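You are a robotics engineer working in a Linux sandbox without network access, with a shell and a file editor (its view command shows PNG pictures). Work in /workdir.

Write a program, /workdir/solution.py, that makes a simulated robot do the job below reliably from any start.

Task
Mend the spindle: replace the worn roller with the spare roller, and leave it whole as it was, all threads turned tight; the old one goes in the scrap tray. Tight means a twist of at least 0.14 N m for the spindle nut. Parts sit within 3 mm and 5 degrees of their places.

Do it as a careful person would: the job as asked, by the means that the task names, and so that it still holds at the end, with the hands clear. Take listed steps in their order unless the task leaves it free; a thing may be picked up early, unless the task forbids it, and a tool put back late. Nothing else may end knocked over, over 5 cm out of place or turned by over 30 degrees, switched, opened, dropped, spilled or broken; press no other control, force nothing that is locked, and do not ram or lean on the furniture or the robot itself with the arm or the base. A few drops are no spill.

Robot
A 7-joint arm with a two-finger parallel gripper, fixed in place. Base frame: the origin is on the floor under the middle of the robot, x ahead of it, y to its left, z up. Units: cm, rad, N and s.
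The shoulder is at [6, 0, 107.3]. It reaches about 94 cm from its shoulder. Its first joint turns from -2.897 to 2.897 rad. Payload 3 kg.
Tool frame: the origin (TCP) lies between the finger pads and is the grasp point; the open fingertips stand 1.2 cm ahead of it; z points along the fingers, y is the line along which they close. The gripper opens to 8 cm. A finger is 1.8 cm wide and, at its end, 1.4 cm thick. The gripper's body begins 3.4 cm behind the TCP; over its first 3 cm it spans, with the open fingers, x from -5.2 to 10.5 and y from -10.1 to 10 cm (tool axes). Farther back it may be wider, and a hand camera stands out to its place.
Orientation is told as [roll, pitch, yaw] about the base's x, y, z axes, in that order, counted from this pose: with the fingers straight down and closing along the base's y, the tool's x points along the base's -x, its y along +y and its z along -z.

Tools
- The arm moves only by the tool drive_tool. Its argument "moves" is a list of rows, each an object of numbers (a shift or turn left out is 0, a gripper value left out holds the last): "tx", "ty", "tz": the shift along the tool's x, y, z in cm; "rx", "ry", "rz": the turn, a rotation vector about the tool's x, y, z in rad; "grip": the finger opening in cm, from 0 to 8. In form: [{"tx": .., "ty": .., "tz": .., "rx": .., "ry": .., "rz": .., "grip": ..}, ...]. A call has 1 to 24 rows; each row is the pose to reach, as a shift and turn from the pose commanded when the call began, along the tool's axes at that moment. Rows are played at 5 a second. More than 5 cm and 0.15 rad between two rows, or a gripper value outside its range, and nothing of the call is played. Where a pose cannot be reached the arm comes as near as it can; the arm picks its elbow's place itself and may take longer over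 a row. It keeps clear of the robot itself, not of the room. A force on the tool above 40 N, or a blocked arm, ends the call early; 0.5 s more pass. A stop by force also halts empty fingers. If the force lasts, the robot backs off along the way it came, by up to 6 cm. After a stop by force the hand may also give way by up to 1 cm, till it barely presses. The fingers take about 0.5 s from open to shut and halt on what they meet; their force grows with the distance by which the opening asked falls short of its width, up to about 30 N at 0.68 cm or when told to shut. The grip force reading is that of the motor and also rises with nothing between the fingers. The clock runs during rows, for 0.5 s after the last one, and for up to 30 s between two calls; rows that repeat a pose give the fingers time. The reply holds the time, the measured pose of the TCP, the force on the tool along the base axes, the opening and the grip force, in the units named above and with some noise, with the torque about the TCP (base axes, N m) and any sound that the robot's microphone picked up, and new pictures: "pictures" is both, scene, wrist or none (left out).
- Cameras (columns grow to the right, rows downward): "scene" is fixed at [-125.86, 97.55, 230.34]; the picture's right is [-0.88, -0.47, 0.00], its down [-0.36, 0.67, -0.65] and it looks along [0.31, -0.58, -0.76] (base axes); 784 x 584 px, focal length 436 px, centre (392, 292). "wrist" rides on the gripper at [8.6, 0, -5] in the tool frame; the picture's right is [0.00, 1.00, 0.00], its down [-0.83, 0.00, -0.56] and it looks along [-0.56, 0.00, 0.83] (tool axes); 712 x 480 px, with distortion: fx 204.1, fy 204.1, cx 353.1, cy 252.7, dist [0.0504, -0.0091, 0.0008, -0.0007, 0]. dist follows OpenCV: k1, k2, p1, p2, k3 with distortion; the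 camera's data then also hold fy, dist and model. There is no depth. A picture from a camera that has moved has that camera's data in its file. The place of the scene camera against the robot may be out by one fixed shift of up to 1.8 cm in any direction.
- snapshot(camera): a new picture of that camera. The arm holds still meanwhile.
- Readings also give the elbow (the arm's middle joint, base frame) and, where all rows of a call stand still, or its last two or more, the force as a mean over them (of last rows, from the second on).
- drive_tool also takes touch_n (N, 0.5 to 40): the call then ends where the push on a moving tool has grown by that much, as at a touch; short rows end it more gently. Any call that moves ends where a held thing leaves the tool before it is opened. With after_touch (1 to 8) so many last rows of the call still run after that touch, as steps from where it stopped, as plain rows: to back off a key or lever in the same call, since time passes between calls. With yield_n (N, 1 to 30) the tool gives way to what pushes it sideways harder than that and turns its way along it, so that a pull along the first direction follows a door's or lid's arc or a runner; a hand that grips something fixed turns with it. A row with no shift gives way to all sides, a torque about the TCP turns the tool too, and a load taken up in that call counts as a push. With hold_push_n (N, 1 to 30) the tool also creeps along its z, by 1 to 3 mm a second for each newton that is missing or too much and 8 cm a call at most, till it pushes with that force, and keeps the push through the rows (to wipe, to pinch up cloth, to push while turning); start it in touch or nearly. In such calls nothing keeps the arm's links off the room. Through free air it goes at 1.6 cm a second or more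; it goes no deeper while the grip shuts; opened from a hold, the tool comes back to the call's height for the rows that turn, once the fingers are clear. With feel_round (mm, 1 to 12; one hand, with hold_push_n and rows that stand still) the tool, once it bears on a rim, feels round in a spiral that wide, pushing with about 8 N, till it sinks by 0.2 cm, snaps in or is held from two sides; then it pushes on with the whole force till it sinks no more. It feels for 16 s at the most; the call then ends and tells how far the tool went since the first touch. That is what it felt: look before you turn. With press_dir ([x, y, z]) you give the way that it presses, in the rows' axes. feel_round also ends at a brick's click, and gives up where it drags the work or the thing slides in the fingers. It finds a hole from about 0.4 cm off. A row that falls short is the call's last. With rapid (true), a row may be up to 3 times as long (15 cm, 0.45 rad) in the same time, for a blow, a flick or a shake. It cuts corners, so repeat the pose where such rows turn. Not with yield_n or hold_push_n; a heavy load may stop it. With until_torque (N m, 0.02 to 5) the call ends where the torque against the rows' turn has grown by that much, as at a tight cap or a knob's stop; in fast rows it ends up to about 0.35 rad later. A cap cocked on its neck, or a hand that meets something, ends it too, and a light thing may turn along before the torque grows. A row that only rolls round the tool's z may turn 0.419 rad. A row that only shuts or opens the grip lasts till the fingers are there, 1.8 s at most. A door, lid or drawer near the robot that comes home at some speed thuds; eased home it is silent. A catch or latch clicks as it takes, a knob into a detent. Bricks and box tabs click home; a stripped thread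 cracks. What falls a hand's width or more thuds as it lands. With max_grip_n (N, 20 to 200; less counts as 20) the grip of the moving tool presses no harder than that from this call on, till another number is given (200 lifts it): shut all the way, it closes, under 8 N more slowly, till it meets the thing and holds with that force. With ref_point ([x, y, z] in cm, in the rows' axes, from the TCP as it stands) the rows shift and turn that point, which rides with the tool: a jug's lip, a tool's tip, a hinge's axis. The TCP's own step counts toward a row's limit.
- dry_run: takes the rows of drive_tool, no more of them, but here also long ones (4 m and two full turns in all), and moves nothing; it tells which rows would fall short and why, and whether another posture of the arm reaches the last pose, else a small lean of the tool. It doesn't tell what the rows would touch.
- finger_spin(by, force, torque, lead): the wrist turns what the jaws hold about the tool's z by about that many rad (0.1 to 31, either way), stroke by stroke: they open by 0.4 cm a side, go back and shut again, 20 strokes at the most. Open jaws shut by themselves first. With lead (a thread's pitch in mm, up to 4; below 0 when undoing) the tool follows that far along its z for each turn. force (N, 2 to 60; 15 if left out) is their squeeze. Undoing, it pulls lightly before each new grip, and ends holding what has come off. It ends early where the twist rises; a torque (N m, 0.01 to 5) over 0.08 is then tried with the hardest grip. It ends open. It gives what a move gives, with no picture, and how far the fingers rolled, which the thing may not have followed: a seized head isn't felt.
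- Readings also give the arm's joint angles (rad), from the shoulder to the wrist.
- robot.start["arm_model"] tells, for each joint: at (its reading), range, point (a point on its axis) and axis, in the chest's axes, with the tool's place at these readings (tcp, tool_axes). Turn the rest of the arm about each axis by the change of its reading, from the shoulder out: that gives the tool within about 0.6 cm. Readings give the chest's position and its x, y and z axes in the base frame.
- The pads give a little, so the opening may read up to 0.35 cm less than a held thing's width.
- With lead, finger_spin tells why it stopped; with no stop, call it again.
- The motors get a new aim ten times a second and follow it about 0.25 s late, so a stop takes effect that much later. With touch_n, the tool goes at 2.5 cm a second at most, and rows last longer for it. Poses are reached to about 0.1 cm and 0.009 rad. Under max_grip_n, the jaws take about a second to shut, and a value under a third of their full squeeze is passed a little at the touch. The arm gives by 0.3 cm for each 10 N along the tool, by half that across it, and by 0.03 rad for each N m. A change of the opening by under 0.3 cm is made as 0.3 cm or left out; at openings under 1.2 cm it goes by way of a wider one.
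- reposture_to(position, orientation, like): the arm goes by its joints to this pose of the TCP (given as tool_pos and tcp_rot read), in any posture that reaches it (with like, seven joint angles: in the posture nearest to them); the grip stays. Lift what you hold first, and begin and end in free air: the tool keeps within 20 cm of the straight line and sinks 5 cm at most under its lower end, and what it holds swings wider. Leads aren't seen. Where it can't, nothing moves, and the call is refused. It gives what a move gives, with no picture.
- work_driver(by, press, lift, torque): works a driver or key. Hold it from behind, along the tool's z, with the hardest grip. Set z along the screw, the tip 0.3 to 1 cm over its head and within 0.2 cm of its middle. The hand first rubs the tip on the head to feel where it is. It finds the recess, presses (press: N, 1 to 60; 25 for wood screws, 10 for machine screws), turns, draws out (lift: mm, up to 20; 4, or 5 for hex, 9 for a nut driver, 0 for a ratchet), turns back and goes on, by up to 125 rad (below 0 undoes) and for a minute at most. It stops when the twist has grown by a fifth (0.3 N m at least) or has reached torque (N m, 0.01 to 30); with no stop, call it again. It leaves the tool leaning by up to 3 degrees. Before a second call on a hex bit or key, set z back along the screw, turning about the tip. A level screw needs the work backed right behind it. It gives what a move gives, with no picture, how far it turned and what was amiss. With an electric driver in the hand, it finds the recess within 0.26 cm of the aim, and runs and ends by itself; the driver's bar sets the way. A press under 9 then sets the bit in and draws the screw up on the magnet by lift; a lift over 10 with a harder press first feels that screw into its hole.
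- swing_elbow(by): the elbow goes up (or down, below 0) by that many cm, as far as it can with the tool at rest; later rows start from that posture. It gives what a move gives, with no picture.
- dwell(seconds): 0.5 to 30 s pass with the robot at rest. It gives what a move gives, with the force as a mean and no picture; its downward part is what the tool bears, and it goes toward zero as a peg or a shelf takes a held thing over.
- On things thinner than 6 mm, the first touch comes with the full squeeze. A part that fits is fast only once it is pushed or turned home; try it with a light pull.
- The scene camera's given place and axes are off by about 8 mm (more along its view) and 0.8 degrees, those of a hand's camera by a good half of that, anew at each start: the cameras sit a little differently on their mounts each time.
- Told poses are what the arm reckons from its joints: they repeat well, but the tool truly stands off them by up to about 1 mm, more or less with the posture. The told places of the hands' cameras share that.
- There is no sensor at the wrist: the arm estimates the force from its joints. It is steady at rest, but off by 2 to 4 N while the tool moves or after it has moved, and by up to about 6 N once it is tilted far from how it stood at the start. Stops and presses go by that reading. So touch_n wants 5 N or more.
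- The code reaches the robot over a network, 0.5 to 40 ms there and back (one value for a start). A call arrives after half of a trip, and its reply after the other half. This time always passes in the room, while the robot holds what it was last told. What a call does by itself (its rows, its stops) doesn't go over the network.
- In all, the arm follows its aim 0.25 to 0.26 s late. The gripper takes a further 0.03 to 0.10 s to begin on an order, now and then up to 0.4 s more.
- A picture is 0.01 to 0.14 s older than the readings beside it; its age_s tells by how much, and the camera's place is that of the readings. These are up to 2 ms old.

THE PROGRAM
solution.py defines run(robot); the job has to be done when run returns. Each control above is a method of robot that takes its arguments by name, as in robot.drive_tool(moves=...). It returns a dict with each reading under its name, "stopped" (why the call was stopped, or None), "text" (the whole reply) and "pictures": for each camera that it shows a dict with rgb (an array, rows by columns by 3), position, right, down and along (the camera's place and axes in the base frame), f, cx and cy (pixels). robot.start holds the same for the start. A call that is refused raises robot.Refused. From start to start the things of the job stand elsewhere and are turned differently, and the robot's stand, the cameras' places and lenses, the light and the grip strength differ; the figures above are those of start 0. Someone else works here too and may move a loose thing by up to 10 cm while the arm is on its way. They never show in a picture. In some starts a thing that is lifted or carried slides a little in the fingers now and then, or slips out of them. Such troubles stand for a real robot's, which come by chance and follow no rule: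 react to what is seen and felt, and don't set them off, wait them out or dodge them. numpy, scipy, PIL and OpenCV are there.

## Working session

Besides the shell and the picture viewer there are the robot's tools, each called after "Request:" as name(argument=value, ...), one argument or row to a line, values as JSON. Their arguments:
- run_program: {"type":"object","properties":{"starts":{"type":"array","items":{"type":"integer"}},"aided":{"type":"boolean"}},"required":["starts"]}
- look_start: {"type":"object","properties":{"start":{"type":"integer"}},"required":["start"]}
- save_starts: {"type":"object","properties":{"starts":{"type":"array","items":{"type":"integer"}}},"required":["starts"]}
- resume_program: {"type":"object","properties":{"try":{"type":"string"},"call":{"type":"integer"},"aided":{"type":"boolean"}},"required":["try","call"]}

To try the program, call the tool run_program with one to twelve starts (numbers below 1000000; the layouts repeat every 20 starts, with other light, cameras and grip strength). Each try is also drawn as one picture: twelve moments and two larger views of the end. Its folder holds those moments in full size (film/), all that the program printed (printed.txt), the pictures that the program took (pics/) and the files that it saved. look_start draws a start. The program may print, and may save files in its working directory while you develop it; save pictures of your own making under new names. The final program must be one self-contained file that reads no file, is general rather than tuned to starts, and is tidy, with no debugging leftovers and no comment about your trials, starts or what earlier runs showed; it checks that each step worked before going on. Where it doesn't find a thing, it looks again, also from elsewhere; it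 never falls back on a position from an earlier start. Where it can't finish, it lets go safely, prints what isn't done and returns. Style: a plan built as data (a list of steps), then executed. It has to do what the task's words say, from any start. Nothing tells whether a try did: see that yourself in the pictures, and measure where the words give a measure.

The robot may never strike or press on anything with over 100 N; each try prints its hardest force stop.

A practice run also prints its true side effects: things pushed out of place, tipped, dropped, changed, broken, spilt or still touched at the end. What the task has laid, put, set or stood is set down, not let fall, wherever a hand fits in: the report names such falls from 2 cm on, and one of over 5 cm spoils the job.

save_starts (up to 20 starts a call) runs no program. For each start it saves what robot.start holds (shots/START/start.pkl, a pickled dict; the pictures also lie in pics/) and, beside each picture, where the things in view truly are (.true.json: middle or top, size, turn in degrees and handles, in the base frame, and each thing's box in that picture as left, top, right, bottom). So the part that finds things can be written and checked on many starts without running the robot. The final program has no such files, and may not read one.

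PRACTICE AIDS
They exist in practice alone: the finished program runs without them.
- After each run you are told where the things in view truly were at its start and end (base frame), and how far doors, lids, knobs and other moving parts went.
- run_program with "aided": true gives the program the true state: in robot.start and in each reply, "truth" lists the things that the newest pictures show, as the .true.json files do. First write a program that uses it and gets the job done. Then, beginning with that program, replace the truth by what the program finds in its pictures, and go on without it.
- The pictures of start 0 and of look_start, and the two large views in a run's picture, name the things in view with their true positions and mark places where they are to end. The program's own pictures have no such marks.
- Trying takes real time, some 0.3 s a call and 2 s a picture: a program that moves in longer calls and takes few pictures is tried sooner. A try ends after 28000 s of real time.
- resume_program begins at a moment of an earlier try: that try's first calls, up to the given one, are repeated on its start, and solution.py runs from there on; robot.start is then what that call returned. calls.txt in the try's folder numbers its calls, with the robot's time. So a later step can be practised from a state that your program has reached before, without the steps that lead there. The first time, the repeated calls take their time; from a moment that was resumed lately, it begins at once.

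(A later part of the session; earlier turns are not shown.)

View /tmp/w0.png

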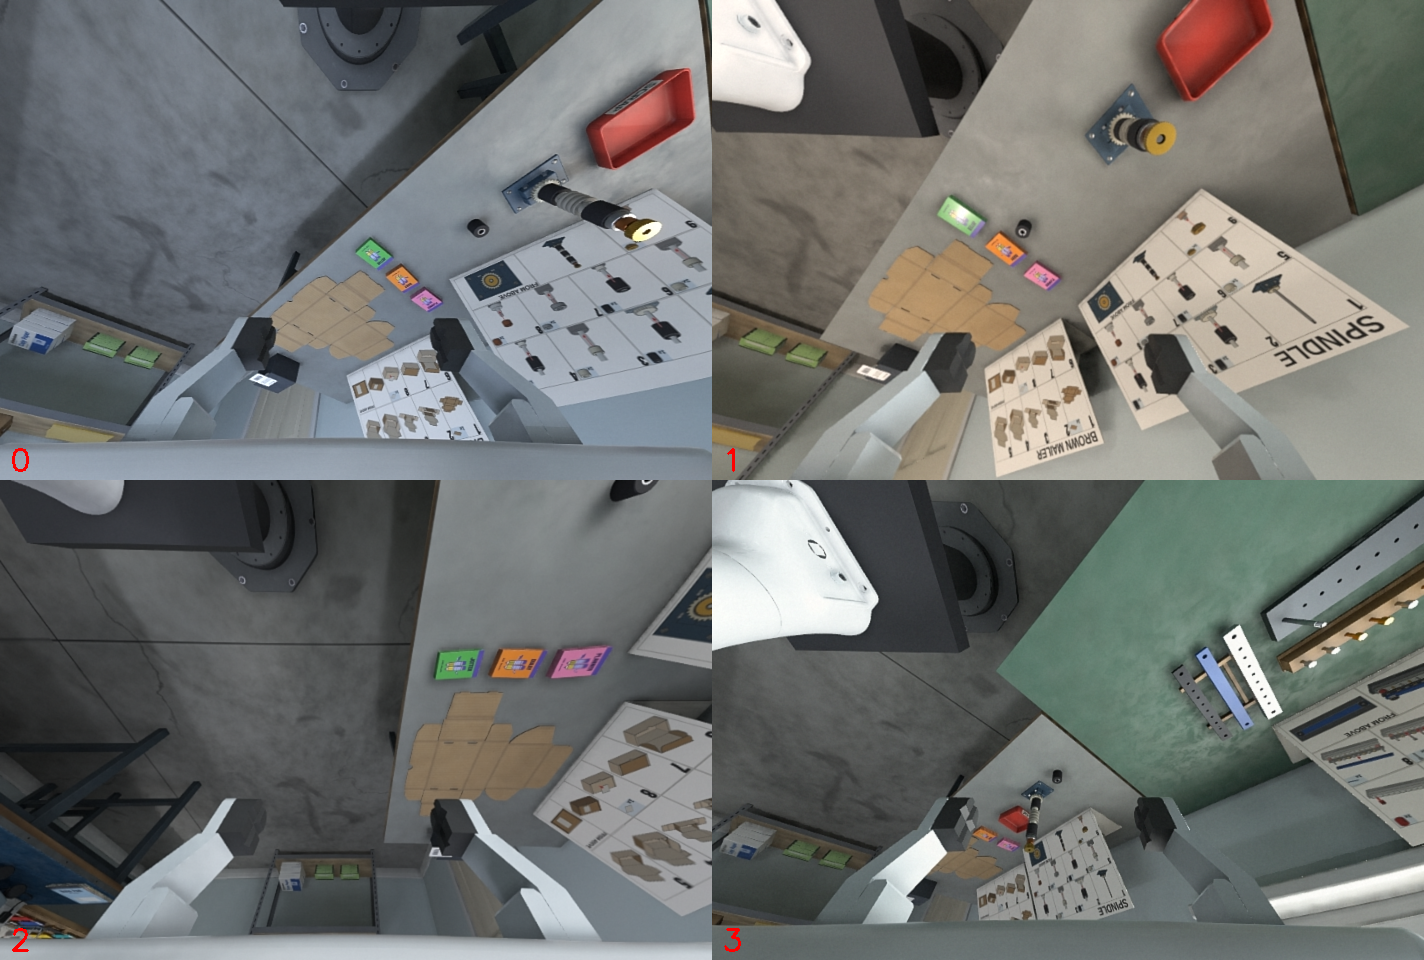

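View /tmp/w1.png

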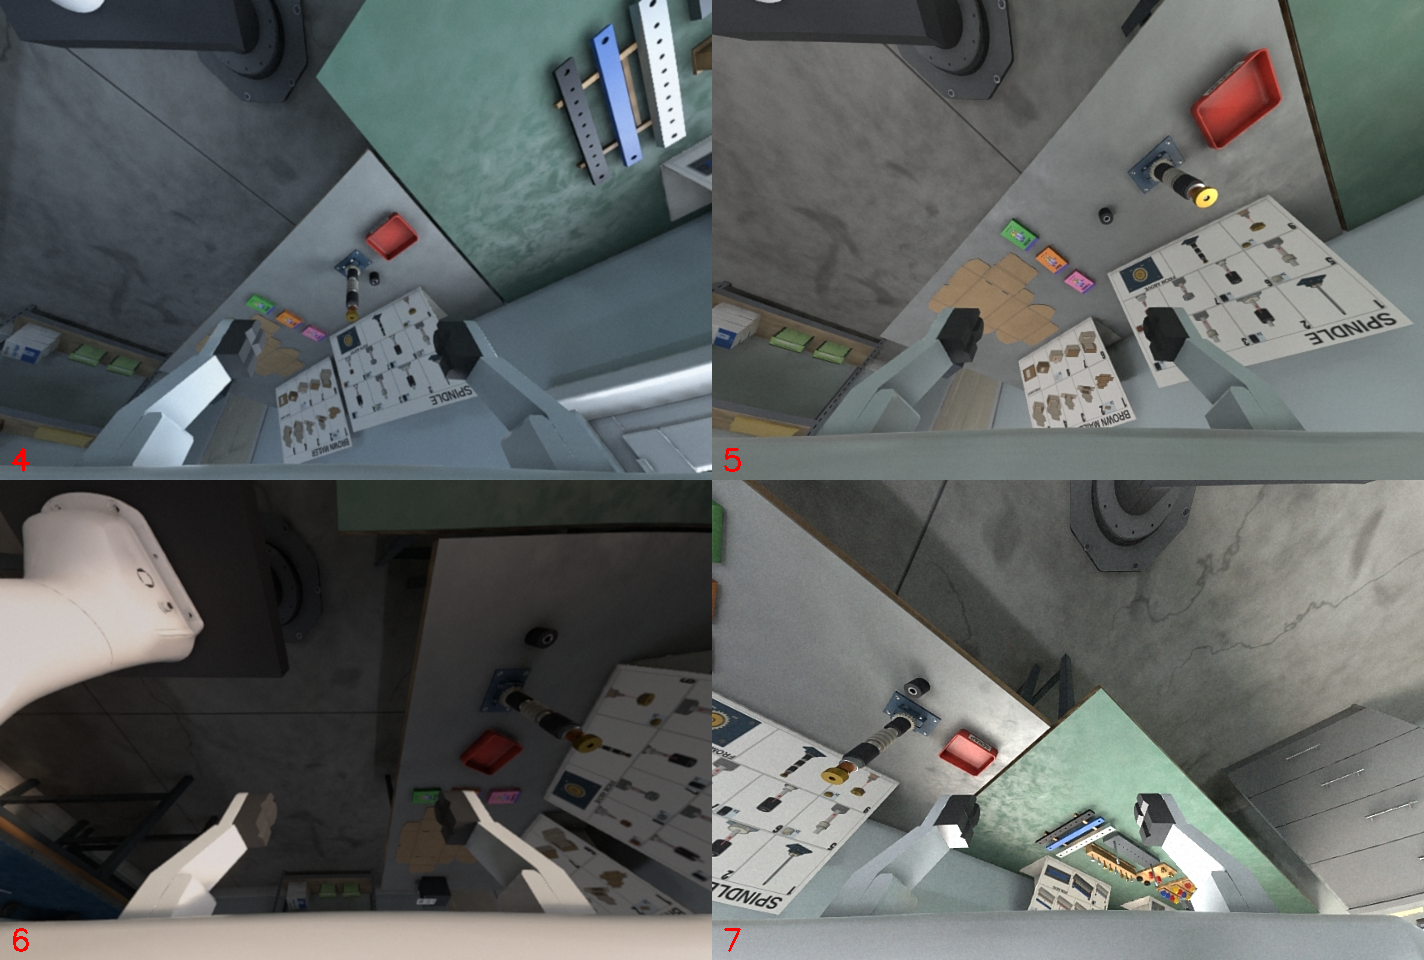

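View /tmp/w2.png

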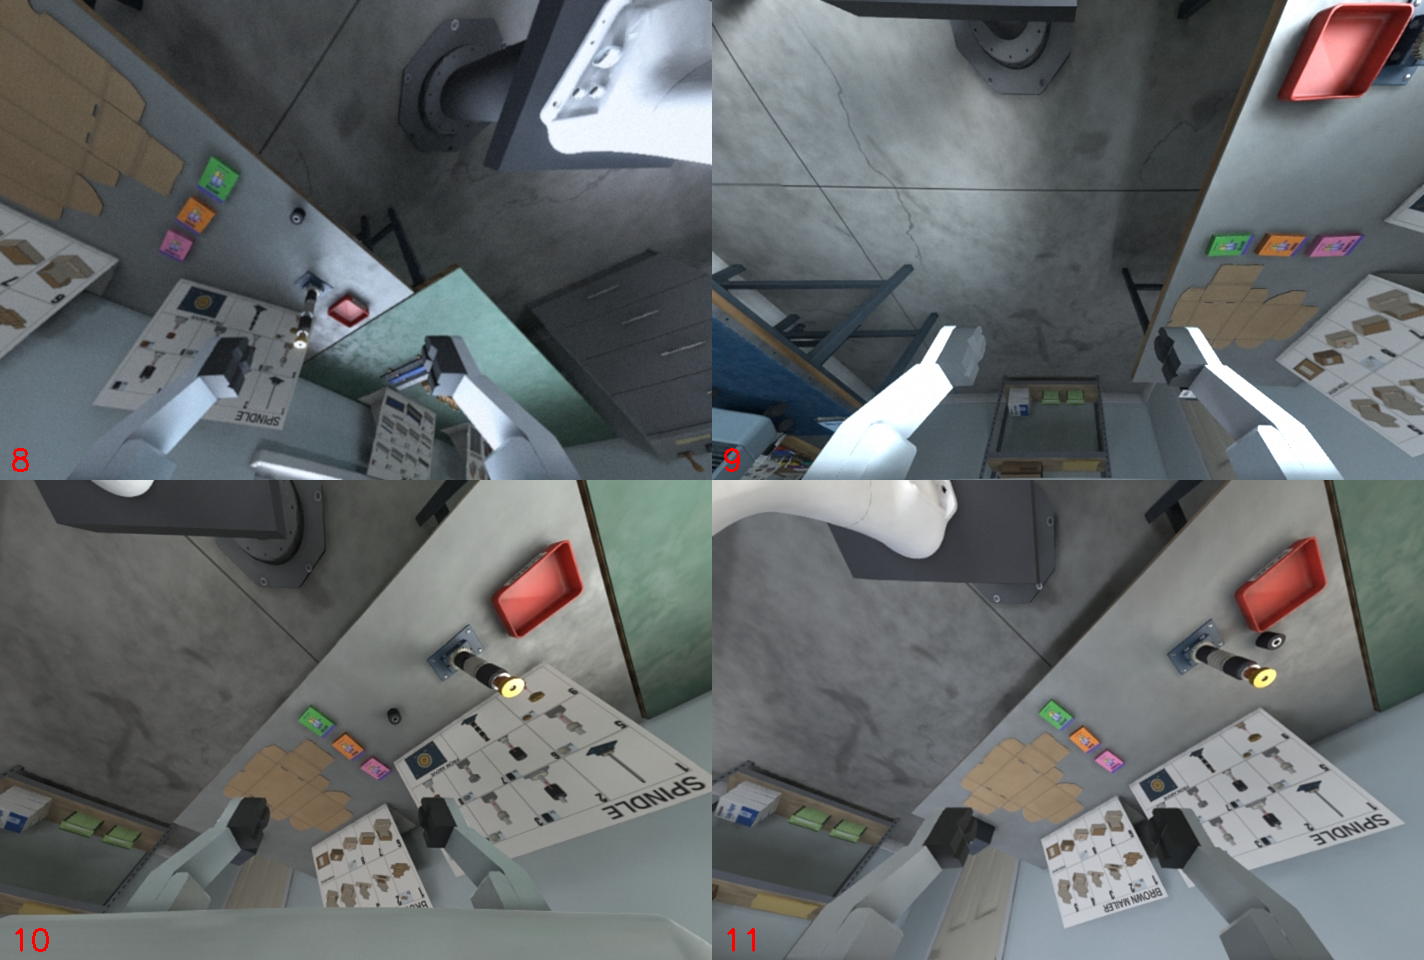

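View /tmp/w3.png

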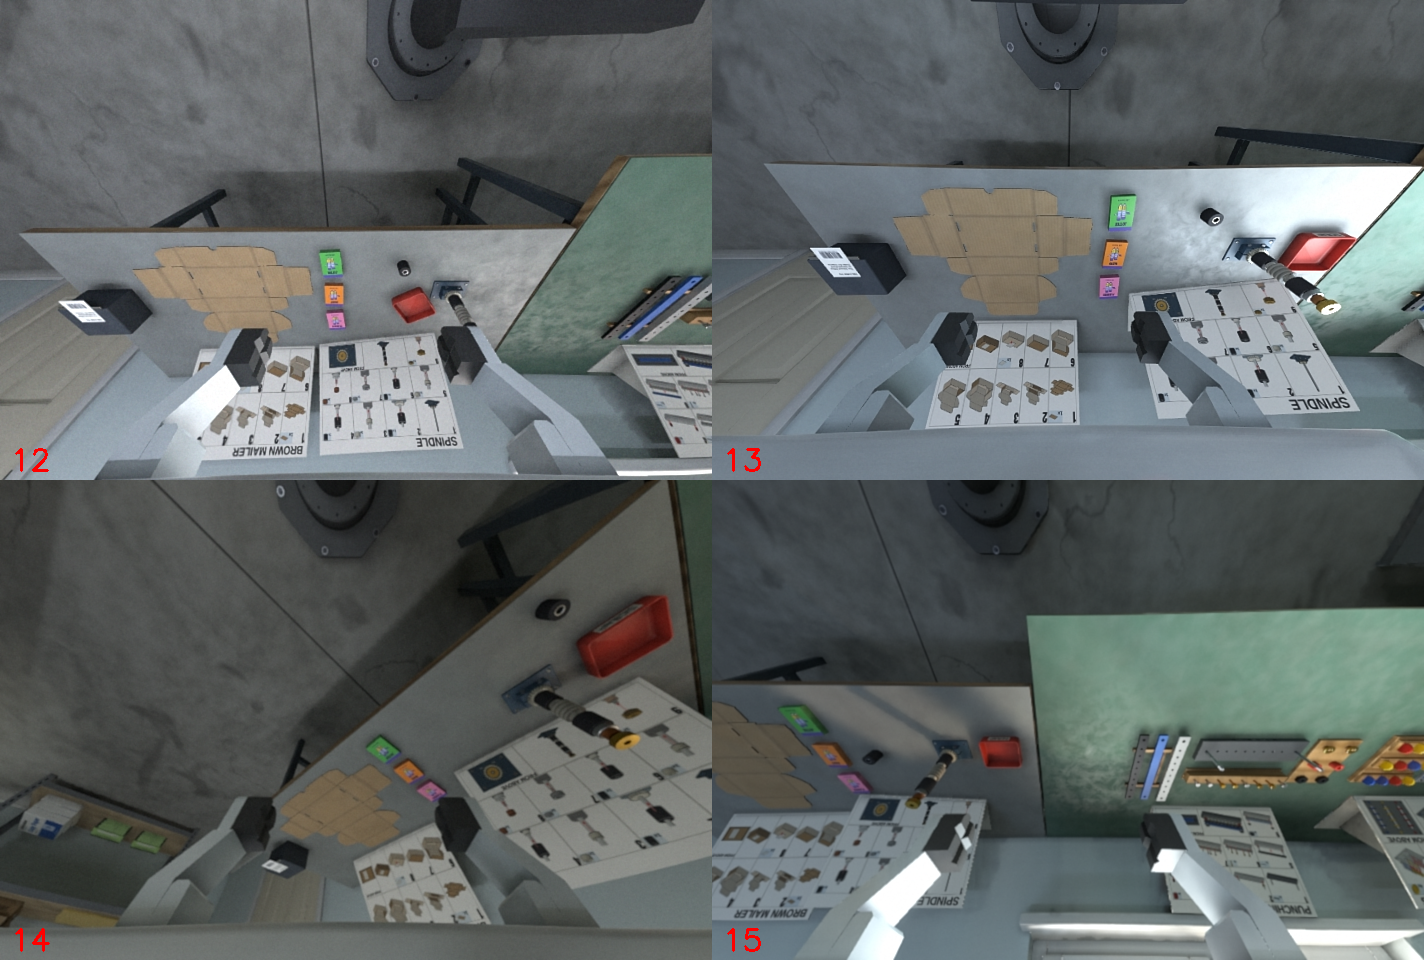

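View /tmp/w4.png

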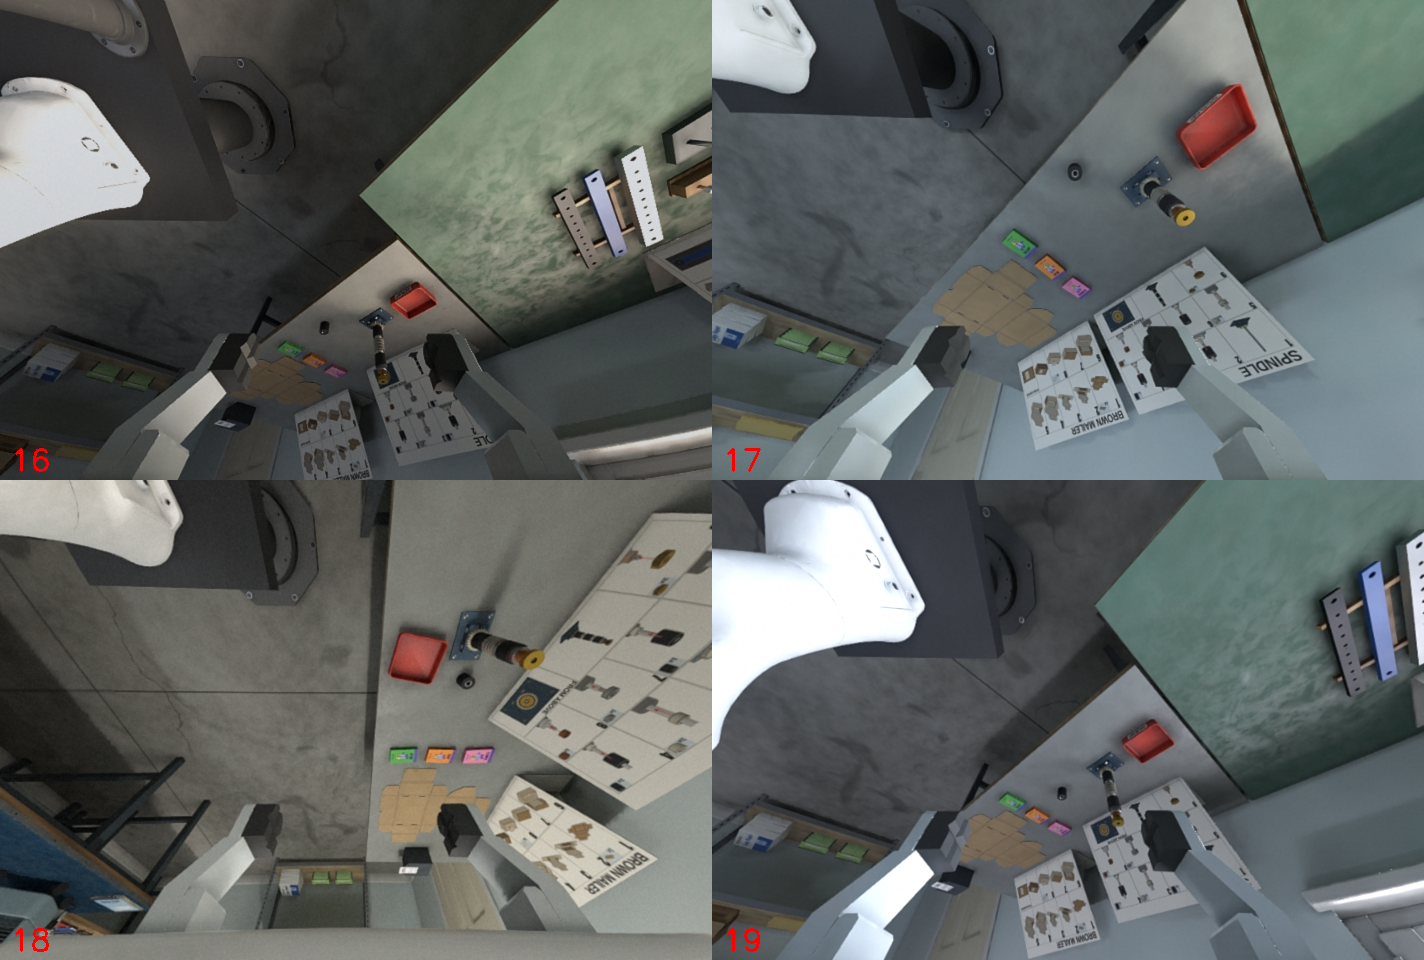

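```bash
cd /workdir; python3 -c "
import pickle,cv2,numpy as np
from scipy.spatial.transform import Rotation as Ro
ims=[]
for s in range(20):
    d=pickle.load(open(f'shots/{s}/start.pkl','rb'))
    im=cv2.resize(d['pictures']['scene']['rgb'][:,:,::-1],(392,292),interpolation=cv2.INTER_AREA).copy()
    cv2.putText(im,str(s),(10,280),0,1,(0,0,255),2)
    ims.append(im)
    w=d['pictures']['wrist']
    R=Ro.from_euler('xyz',d['tcp_rot']).as_matrix()@np.diag([-1,1,-1])
    print(s,np.round(R.T@(w['position']-d['tool_pos']),2),np.round(R.T@w['right'],3),np.round(R.T@w['along'],3),w['f'],w['cx'],w['cy'],d['pictures']['scene']['f'],d['pictures']['scene']['rgb'].shape, d['joint angles'])
cv2.imwrite('/tmp/s.png',np.vstack([np.hstack(ims[i*4:i*4+4]) for i in range(5)]))
d=pickle.load(open(f'shots/0/start.pkl','rb'))
cv2.imwrite('/tmp/z.png',cv2.resize(d['pictures']['wrist']['rgb'][130:400,440:712,::-1],None,fx=4,fy=4,interpolation=cv2.INTER_CUBIC))
"
```

```text
0 [ 8.58 -0.03 -5.07] [0.002 1.    0.001] [-0.563  0.     0.826] 204.1 353.1 252.7 435.5 (584, 784, 3) [0.047, -0.763, -0.082, 2.601, -0.058, 1.302, 0.003]
1 [ 8.61  0.04 -5.04] [-0.001  1.     0.   ] [-0.563 -0.     0.827] 204.1 353.1 252.7 541.3 (584, 784, 3) [1.262, -0.192, 0.002, 2.147, 0.0, 1.187, 1.262]
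2 [ 8.66 -0.01 -5.05] [ 0.002  1.    -0.   ] [-0.561  0.002  0.828] 204.1 353.1 252.7 483.5 (584, 784, 3) [0.977, -0.339, 0.021, 2.255, 0.007, 1.225, 0.995]
3 [ 8.59 -0.02 -5.05] [-0.001  1.     0.001] [-0.562 -0.001  0.827] 204.1 353.1 252.7 596.8 (584, 784, 3) [1.372, -0.325, 0.028, 2.145, 0.009, 1.321, 1.396]
4 [ 8.6   0.03 -5.08] [0.    1.    0.002] [-0.562 -0.002  0.827] 204.1 353.1 252.7 450.3 (584, 784, 3) [0.986, -0.168, 0.016, 1.948, 0.003, 1.363, 1.0]
5 [ 8.65 -0.02 -5.08] [-0.001  1.     0.001] [-0.561 -0.001  0.828] 204.1 353.1 252.7 496.2 (584, 784, 3) [0.998, -0.154, 0.01, 1.988, 0.002, 1.307, 1.007]
6 [ 8.61 -0.02 -5.05] [-0.     1.     0.001] [-0.562 -0.001  0.827] 204.1 353.1 252.7 428.3 (584, 784, 3) [1.307, -0.595, 0.136, 2.505, 0.08, 1.23, 1.395]
7 [ 8.61 -0.01 -5.06] [-0.001  1.     0.   ] [-0.563 -0.001  0.827] 204.1 353.1 252.7 455.5 (584, 784, 3) [-0.309, -0.489, -0.318, 2.421, -0.159, 1.192, -0.532]
8 [ 8.65 -0.03 -5.06] [ 0.001  1.    -0.   ] [-0.562  0.001  0.827] 204.1 353.1 252.7 521.9 (584, 784, 3) [-1.354, -0.323, -0.03, 2.157, -0.01, 1.307, -1.381]
9 [ 8.64  0.03 -5.07] [-0.001  1.    -0.002] [-0.562  0.001  0.827] 204.1 353.1 252.7 606.7 (584, 784, 3) [0.583, -0.614, 0.01, 2.498, 0.007, 1.258, 0.59]
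10 [ 8.61  0.   -5.06] [0.001 1.    0.002] [-0.562 -0.001  0.827] 204.1 353.1 252.7 483.7 (584, 784, 3) [0.855, -0.389, 0.024, 2.244, 0.01, 1.285, 0.874]
11 [ 8.64  0.01 -5.08] [ 0.     1.    -0.002] [-0.563  0.001  0.826] 204.1 353.1 252.7 520.3 (584, 784, 3) [1.114, -0.714, -0.127, 2.389, -0.084, 1.463, 1.026]
12 [ 8.65 -0.01 -5.06] [ 0.001  1.    -0.001] [-0.562  0.002  0.827] 204.1 353.1 252.7 448.3 (584, 784, 3) [-0.4, -0.518, -0.325, 2.368, -0.166, 1.274, -0.632]
13 [ 8.61  0.01 -5.08] [0.002 1.    0.001] [-0.561  0.     0.828] 204.1 353.1 252.7 355.1 (584, 784, 3) [0.059, -0.728, -0.016, 2.546, -0.01, 1.321, 0.051]
14 [ 8.61 -0.05 -5.08] [ 0.     1.    -0.001] [-0.562  0.001  0.827] 204.1 353.1 252.7 405.2 (584, 784, 3) [0.115, -0.583, 0.038, 2.45, 0.021, 1.272, 0.14]
15 [ 8.63 -0.03 -5.06] [-0.001  1.    -0.001] [-0.563  0.     0.827] 204.1 353.1 252.7 423.6 (584, 784, 3) [0.606, -0.25, 0.028, 2.04, 0.007, 1.349, 0.632]
16 [ 8.62 -0.04 -5.06] [-0.  1. -0.] [-0.562 -0.     0.827] 204.1 353.1 252.7 425.4 (584, 784, 3) [0.897, -0.176, 0.679, 2.009, 0.115, 1.272, 1.536]
17 [ 8.6  -0.01 -5.07] [-0.  1.  0.] [-0.561 -0.     0.828] 204.1 353.1 252.7 421.9 (584, 784, 3) [1.25, -0.08, 0.005, 1.831, -0.003, 1.391, 1.251]
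18 [ 8.62  0.01 -5.04] [0.001 1.    0.   ] [-0.564  0.001  0.826] 204.1 353.1 252.7 431.5 (584, 784, 3) [1.063, -0.4, 0.035, 2.145, 0.014, 1.396, 1.093]
19 [ 8.61  0.01 -5.08] [-0.001  1.     0.   ] [-0.562 -0.001  0.827] 204.1 353.1 252.7 561.4 (584, 784, 3) [1.337, -0.593, 0.051, 2.356, 0.03, 1.377, 1.372]
```

View /tmp/s.png

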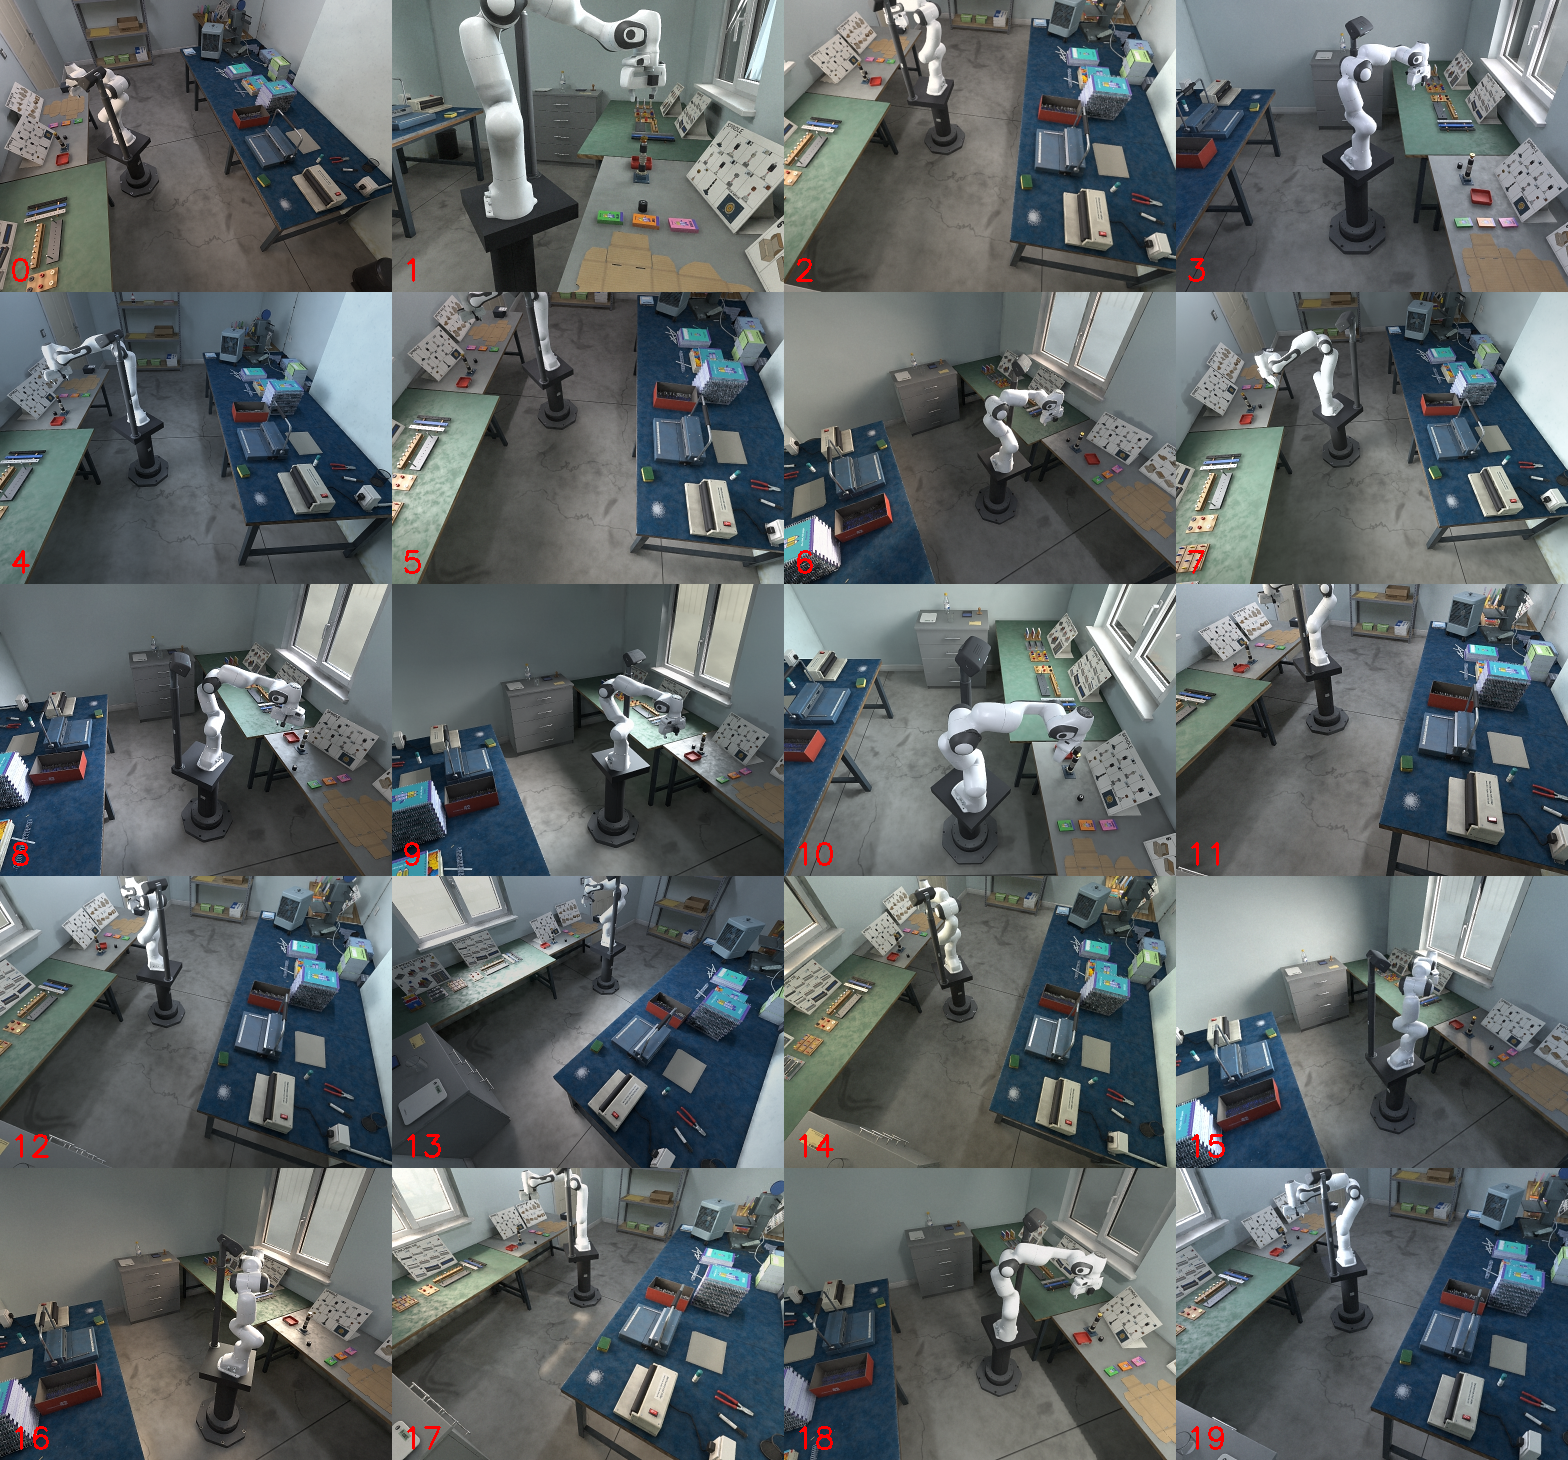

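View /tmp/z.png

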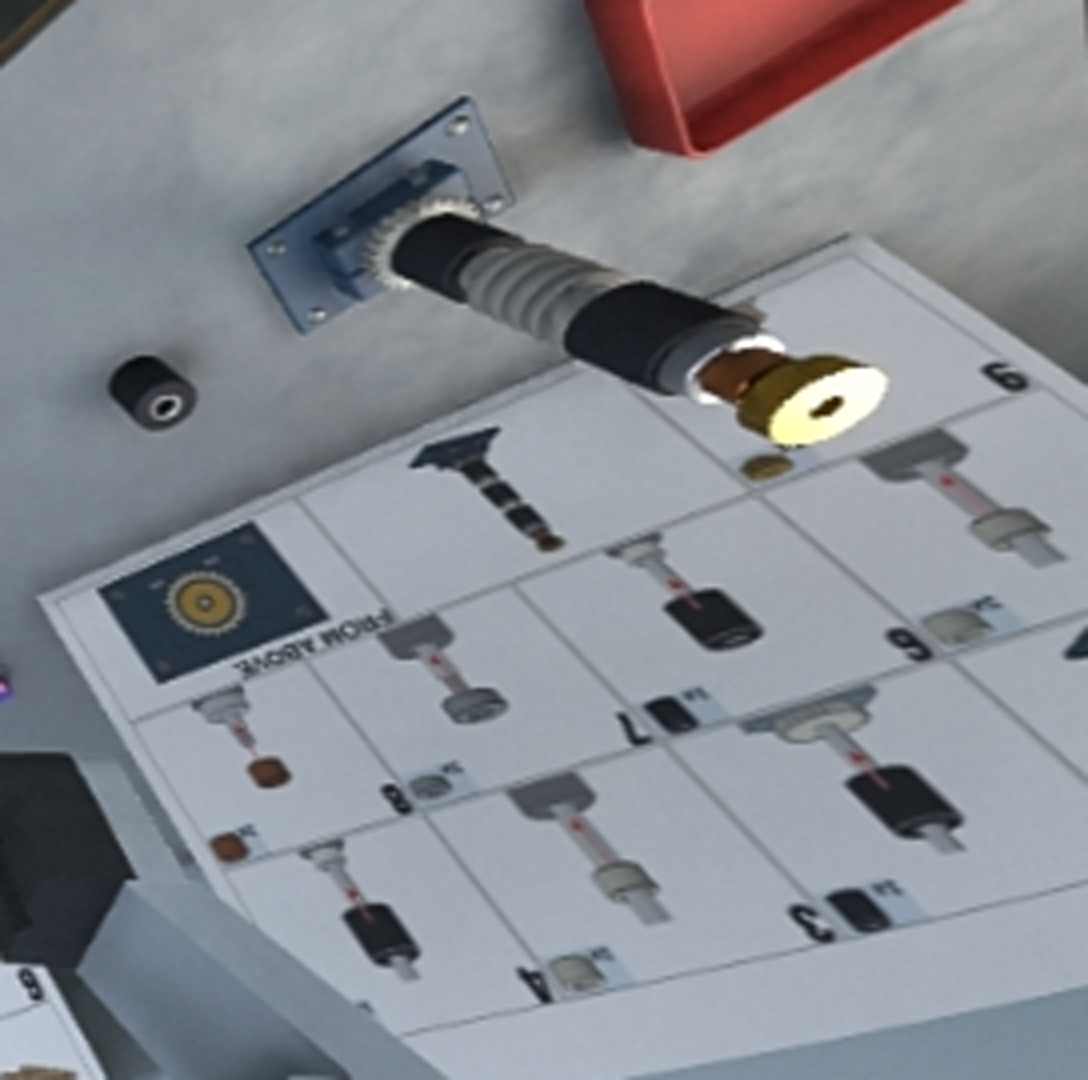

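```bash
mkdir -p /workdir/dev; cd /workdir; cat > dev/lib0.py <<'EOF'
import numpy as np, cv2, pickle, time
from scipy.spatial.transform import Rotation as Ro
DOWN = np.diag([-1., 1., -1.])
def rot(yaw, tilt=0.):
    # tilt>0: camera side (+x) goes up
    return Ro.from_euler('z', yaw).as_matrix() @ DOWN @ Ro.from_euler('y', tilt).as_matrix()
class Arm:
    def __init__(s, robot):
        s.r = robot; s.log=[]; s.take(robot.start); s.cp, s.cR = s.p.copy(), s.R.copy()
    def take(s, o):
        s.o = o; s.p = np.array(o['tool_pos'], float)
        s.R = Ro.from_euler('xyz', o['tcp_rot']).as_matrix() @ DOWN
        s.log.append(o)
        return o
    def sync(s):
        s.cp, s.cR = s.p.copy(), s.R.copy()
    def show(s, tag):
        o=s.o
        print(tag, 't',o['time'],'p',o['tool_pos'],'r',o['tcp_rot'],'F',o['wrist_force'],'T',o['wrist_torque'],'op',o['opening'],o['grasp_force'],'stop',o['stopped'], 'err',np.round(s.p-s.cp,3))
    def go(s, p=None, R=None, grip=None, step=4., hold=0, **kw):
        p = s.cp if p is None else np.array(p, float); R = s.cR if R is None else R
        while True:
            d = s.cR.T @ (p - s.cp); w = Ro.from_matrix(s.cR.T @ R).as_rotvec()
            n = max(1, int(np.ceil(max(np.linalg.norm(d)/step, np.linalg.norm(w)/0.14))))
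            m = min(n, 24-hold); rows = []
            for i in range(1, m+1):
                row = dict(zip(['tx','ty','tz','rx','ry','rz'], map(float, np.r_[d, w]*i/n)))
                if grip is not None: row['grip'] = grip
                rows.append(row)
            rows += [rows[-1]]*hold
            o = s.take(s.r.drive_tool(moves=rows, **kw))
            s.cp = s.cp + s.cR @ d*m/n; s.cR = s.cR @ Ro.from_rotvec(w*m/n).as_matrix()
            if o['stopped']:
                print('STOPPED', o['text']); s.sync(); return o
            if m == n: return o
    def snap(s, cam='wrist'):
        return s.take(s.r.snapshot(camera=cam))
    def dump(s):
        pickle.dump(s.log, open('log.pkl','wb'))
EOF
cat > dev/e1.py <<'EOF'
def run(robot):
    a = Arm(robot)
    T = {t['name']: t for t in robot.start['truth']}
    print(T['spindle nut'])
    n = np.array(T['spindle nut']['centre'])
    yaw = np.pi/4
    R = rot(yaw)
    a.go([n[0], n[1], 108], R); a.show('above'); a.snap()
    a.go([n[0], n[1], 97], R); a.show('near'); a.snap()
    a.go([n[0], n[1], 93.6], R, grip=4.5, step=1); a.show('at'); a.snap()
    a.go(grip=0, hold=2); a.show('shut'); a.snap()
    for k in range(3):
        o = a.take(robot.finger_spin(by=-20, lead=-1.25, force=30)); print(o['text']); a.sync()
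        a.snap()
        if o['opening']<2.9: break
    a.go(a.cp+[0,0,3], step=1); a.show('up'); a.snap()
    a.go(a.cp+[-4,-4,0], step=1); a.show('up'); a.snap()
    a.snap('scene')
    a.dump()
EOF
cat dev/lib0.py dev/e1.py > solution.py
```

```text
(no output)
```

Request:
run_program(
  starts=[0],
  aided=true,
)

```text
start 0: the program crashed; ended at 3 s after 2 calls; force stops 0; side effects: none; picture: runs/002_start0/film.png
truly, at the start (base frame, cm): rubber roller middle [42.6, 35.5, 79.3], turned -45.0 degrees; nylon spacer middle [42.6, 35.5, 81.6], turned -45.0 degrees; spare roller middle [51.5, 26.6, 75.7], turned -125.0 degrees; nylon spacer middle [42.6, 35.5, 86.2], turned -45.0 degrees; rubber roller middle [42.6, 35.5, 88.5], turned -45.0 degrees; steel collar middle [42.6, 35.5, 90.7], turned -45.0 degrees; bronze bush middle [42.6, 35.5, 91.8], turned -45.0 degrees; spindle nut middle [42.6, 35.5, 93.1], turned -45.0 degrees; worn roller middle [42.6, 35.5, 83.9], turned -45.0 degrees; scrap tray top [32.0, 46.1, 74.4], turned -45.0 degrees; jotter middle [59.5, 3.7, 74.8], turned -42.0 degrees
truly, at the end (base frame, cm): rubber roller middle [42.6, 35.5, 79.3], turned -45.0 degrees; spare roller middle [51.5, 26.6, 75.7], turned -125.0 degrees; rubber roller middle [42.6, 35.5, 88.5], turned -45.0 degrees; steel collar middle [42.6, 35.5, 90.7], turned -45.0 degrees; spindle nut middle [42.6, 35.5, 93.1], turned -45.0 degrees; worn roller middle [42.6, 35.5, 83.9], turned -45.0 degrees; scrap tray top [32.0, 46.1, 74.4], turned -45.0 degrees; leaflet middle [63.4, 47.7, 87.3], turned -53.0 degrees; scrap tray middle [32.0, 46.1, 75.5], turned -45.0 degrees
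{'name': 'spindle nut', 'centre': [42.6, 35.5, 93.1], 'size': [2.8, 2.8, 1.4], 'yaw': -45.0, 'tilt': 0, 'foot_top_z': [92.4, 93.8]}
above t 3.3 p [42.63, 35.52, 107.98] r [0.0, 0.003, 0.785] F [-0.9, -0.1, 1.9] T [0.17, -0.16, -0.08] op 8.0 0.1 stop None err [ 0.03  0.02 -0.02]
Traceback (most recent call last):
  File "solution.py", line 47, in run
    a.go([n[0], n[1], 108], R); a.show('above'); a.snap()
                                                 ~~~~~~^^
  File "solution.py", line 37, in snap
    return s.take(s.r.snapshot(camera=cam))
           ~~~~~~^^^^^^^^^^^^^^^^^^^^^^^^^^
  File "solution.py", line 11, in take
    s.o = o; s.p = np.array(o['tool_pos'], float)
                            ~^^^^^^^^^^^^
KeyError: 'tool_pos'
```

```bash
cd /workdir; python3 - <<'EOF'
s=open('dev/lib0.py').read()
s=s.replace("""        return s.take(s.r.snapshot(camera=cam))""","""        o = s.r.snapshot(camera=cam); o['tool_pos']=s.o['tool_pos']; o['tcp_rot']=s.o['tcp_rot']; o['ja']=s.o['joint angles']; o['opening']=s.o['opening']; s.log.append(o); return o""")
open('dev/lib0.py','w').write(s)
EOF
cat dev/lib0.py dev/e1.py > solution.py; ls runs/002_start0 runs/002_start0/*; cat runs/002_start0/calls.txt
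```

```text
runs/002_start0/calls.txt
runs/002_start0/film.png
runs/002_start0/printed.txt
runs/002_start0/solution.py

runs/002_start0:
calls.txt
film
film.png
pics
printed.txt
solution.py

runs/002_start0/film:
00_0s.png
01_0s.png
02_0s.png
03_0s.png
04_0s.png
05_0s.png
06_3s.png
07_3s.png
08_3s.png
09_3s.png
10_3s.png
11_3s.png

runs/002_start0/pics:
000_scene.json
000_scene.png
000_wrist.json
000_wrist.png
002_wrist.json
002_wrist.png
1 3.3 s drive_tool
2 3.3 s snapshot
```

Request:
run_program(
  starts=[0],
  aided=true,
)

```text
start 0: the program ran to its end; ended at 179 s after 19 calls; force stops 0; side effects: sp nut is still touched; picture: runs/003_start0/film.png
truly, at the start (base frame, cm): rubber roller middle [42.6, 35.5, 79.3], turned -45.0 degrees; nylon spacer middle [42.6, 35.5, 81.6], turned -45.0 degrees; spare roller middle [51.5, 26.6, 75.7], turned -125.0 degrees; nylon spacer middle [42.6, 35.5, 86.2], turned -45.0 degrees; rubber roller middle [42.6, 35.5, 88.5], turned -45.0 degrees; steel collar middle [42.6, 35.5, 90.7], turned -45.0 degrees; bronze bush middle [42.6, 35.5, 91.8], turned -45.0 degrees; spindle nut middle [42.6, 35.5, 93.1], turned -45.0 degrees; worn roller middle [42.6, 35.5, 83.9], turned -45.0 degrees; scrap tray top [32.0, 46.1, 74.4], turned -45.0 degrees; jotter middle [59.5, 3.7, 74.8], turned -42.0 degrees
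truly, at the end (base frame, cm): rubber roller middle [42.6, 35.5, 79.3], turned -45.0 degrees; spare roller middle [51.5, 26.6, 75.7], turned -125.0 degrees; rubber roller middle [42.6, 35.5, 88.5], turned -45.0 degrees; steel collar middle [42.6, 35.5, 90.7], turned -45.0 degrees; bronze bush middle [42.6, 35.5, 91.8], turned -45.0 degrees; spindle nut middle [38.6, 31.5, 97.4], turned -35.0 degrees; worn roller middle [42.6, 35.5, 83.9], turned -45.0 degrees; scrap tray top [32.0, 46.1, 74.4], turned -45.0 degrees; scrap tray middle [32.0, 46.1, 75.5], turned -45.0 degrees; leaflet middle [63.4, 47.7, 87.3], turned -53.0 degrees; jotter middle [59.5, 3.7, 74.8], turned -42.0 degrees; diary middle [67.9, 12.0, 74.8], turned -47.0 degrees
{'name': 'spindle nut', 'centre': [42.6, 35.5, 93.1], 'size': [2.8, 2.8, 1.4], 'yaw': -45.0, 'tilt': 0, 'foot_top_z': [92.4, 93.8]}
above t 3.3 p [42.63, 35.52, 107.98] r [0.0, 0.003, 0.785] F [-0.9, -0.1, 1.9] T [0.17, -0.16, -0.08] op 8.0 0.1 stop None err [ 0.03  0.02 -0.02]
near t 4.4 p [42.67, 35.45, 97.02] r [0.0, 0.005, 0.785] F [-0.1, 0.5, 0.9] T [-0.03, 0.05, 0.0] op 8.0 0.3 stop None err [ 0.07 -0.05  0.02]
at t 5.7 p [42.6, 35.39, 93.64] r [0.0, 0.005, 0.785] F [0.0, 1.2, 0.0] T [-0.11, -0.2, 0.14] op 4.49 0.1 stop None err [ 0.   -0.11  0.04]
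shut t 7.0 p [42.51, 35.47, 93.64] r [-0.002, -0.001, 0.786] F [-1.7, 2.9, 0.1] T [-0.03, -0.22, 0.16] op 2.73 30.3 stop None err [-0.09 -0.03  0.04]
time: 76.6
tool_pos: [42.59, 35.53, 93.99]
tcp_rot: [-0.003, 0.0, -2.18]
wrist_force: [-0.5, 0.3, 0.0]
mean force: [-0.47, 0.29, 0.01]
wrist_torque: [0.08, -0.05, -0.03]
opening: 4.25
grasp_force: 0.1
joint angles: [0.223, 0.093, 0.546, 2.344, -0.068, 0.721, -3.285]
elbow: [14.69, 6.41, 138.1]
chest position: [-0.01, -0.01, 107.31]
chest axes: [[1.0, 0.0, 0.0], [0.0, 1.0, 0.0], [0.0, 0.0, 1.0]]
fingers rolled: -15.9
strokes: 7
time: 147.0
tool_pos: [42.57, 35.53, 94.32]
tcp_rot: [0.01, -0.008, -2.187]
wrist_force: [0.0, 0.1, 2.1]
mean force: [-0.05, 0.09, 2.07]
wrist_torque: [0.0, 0.02, -0.07]
opening: 4.25
grasp_force: 0.0
joint angles: [0.218, 0.087, 0.555, 2.337, -0.086, 0.74, -3.26]
elbow: [14.59, 6.4, 138.2]
chest position: [-0.01, -0.01, 107.31]
chest axes: [[1.0, 0.0, 0.0], [0.0, 1.0, 0.0], [0.0, 0.0, 1.0]]
fingers rolled: -15.708
strokes: 6
time: 175.9
tool_pos: [42.6, 35.56, 94.97]
tcp_rot: [0.008, -0.005, -2.178]
wrist_force: [0.3, -0.8, 0.7]
wrist_torque: [0.19, 0.12, -0.19]
opening: 2.73
grasp_force: 29.8
joint angles: [0.218, 0.073, 0.555, 2.335, -0.07, 0.749, -3.281]
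elbow: [14.08, 6.32, 138.3]
chest position: [-0.01, -0.01, 107.31]
chest axes: [[1.0, 0.0, 0.0], [0.0, 1.0, 0.0], [0.0, 0.0, 1.0]]
fingers rolled: -6.283
strokes: 3
stopped: it has come off its thread and is still held
up t 177.2 p [42.53, 35.53, 97.98] r [0.007, -0.005, -2.18] F [-0.7, -0.2, -0.9] T [0.18, 0.0, -0.18] op 2.73 30.3 stop None err [-0.07 -0.03  0.01]
up t 178.9 p [38.58, 31.54, 97.98] r [0.009, -0.003, -2.18] F [0.2, 0.1, 0.5] T [0.28, -0.07, -0.08] op 2.73 29.7 stop None err [-0.02 -0.02  0.01]
```

```bash
cd /workdir; ls runs/003_start0 runs/003_start0/pics; cat > dev/mont.py <<'EOF'
import sys,cv2,numpy as np,glob
# usage: mont.py out cols scale x0 y0 x1 y1 files...
out=sys.argv[1]; cols=int(sys.argv[2]); sc=float(sys.argv[3]); x0,y0,x1,y1=map(int,sys.argv[4:8])
ims=[]
for f in sys.argv[8:]:
    im=cv2.imread(f)[y0:y1,x0:x1]
    im=cv2.resize(im,None,fx=sc,fy=sc,interpolation=cv2.INTER_CUBIC if sc>1 else cv2.INTER_AREA)
    cv2.putText(im,f.split('/')[-1][:12],(3,14),0,0.5,(0,255,255),1)
    ims.append(im)
h=max(i.shape[0] for i in ims); w=max(i.shape[1] for i in ims)
ims=[cv2.copyMakeBorder(i,0,h-i.shape[0],0,w-i.shape[1],0) for i in ims]
while len(ims)%cols: ims.append(np.zeros_like(ims[0]))
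cv2.imwrite(out,np.vstack([np.hstack(ims[i:i+cols]) for i in range(0,len(ims),cols)]))
EOF
python3 dev/mont.py /tmp/m.png 3 2 230 150 480 420 $(ls runs/003_start0/pics/*wrist.png | tail -n +2)
```

```text
runs/003_start0:
calls.txt
film
film.png
log.pkl
pics
printed.txt
solution.py

runs/003_start0/pics:
000_scene.json
000_scene.png
000_wrist.json
000_wrist.png
002_wrist.json
002_wrist.png
004_wrist.json
004_wrist.png
007_wrist.json
007_wrist.png
009_wrist.json
009_wrist.png
012_wrist.json
012_wrist.png
015_wrist.json
015_wrist.png
018_wrist.json
018_wrist.png
020_wrist.json
020_wrist.png
022_wrist.json
022_wrist.png
023_scene.json
023_scene.png
```

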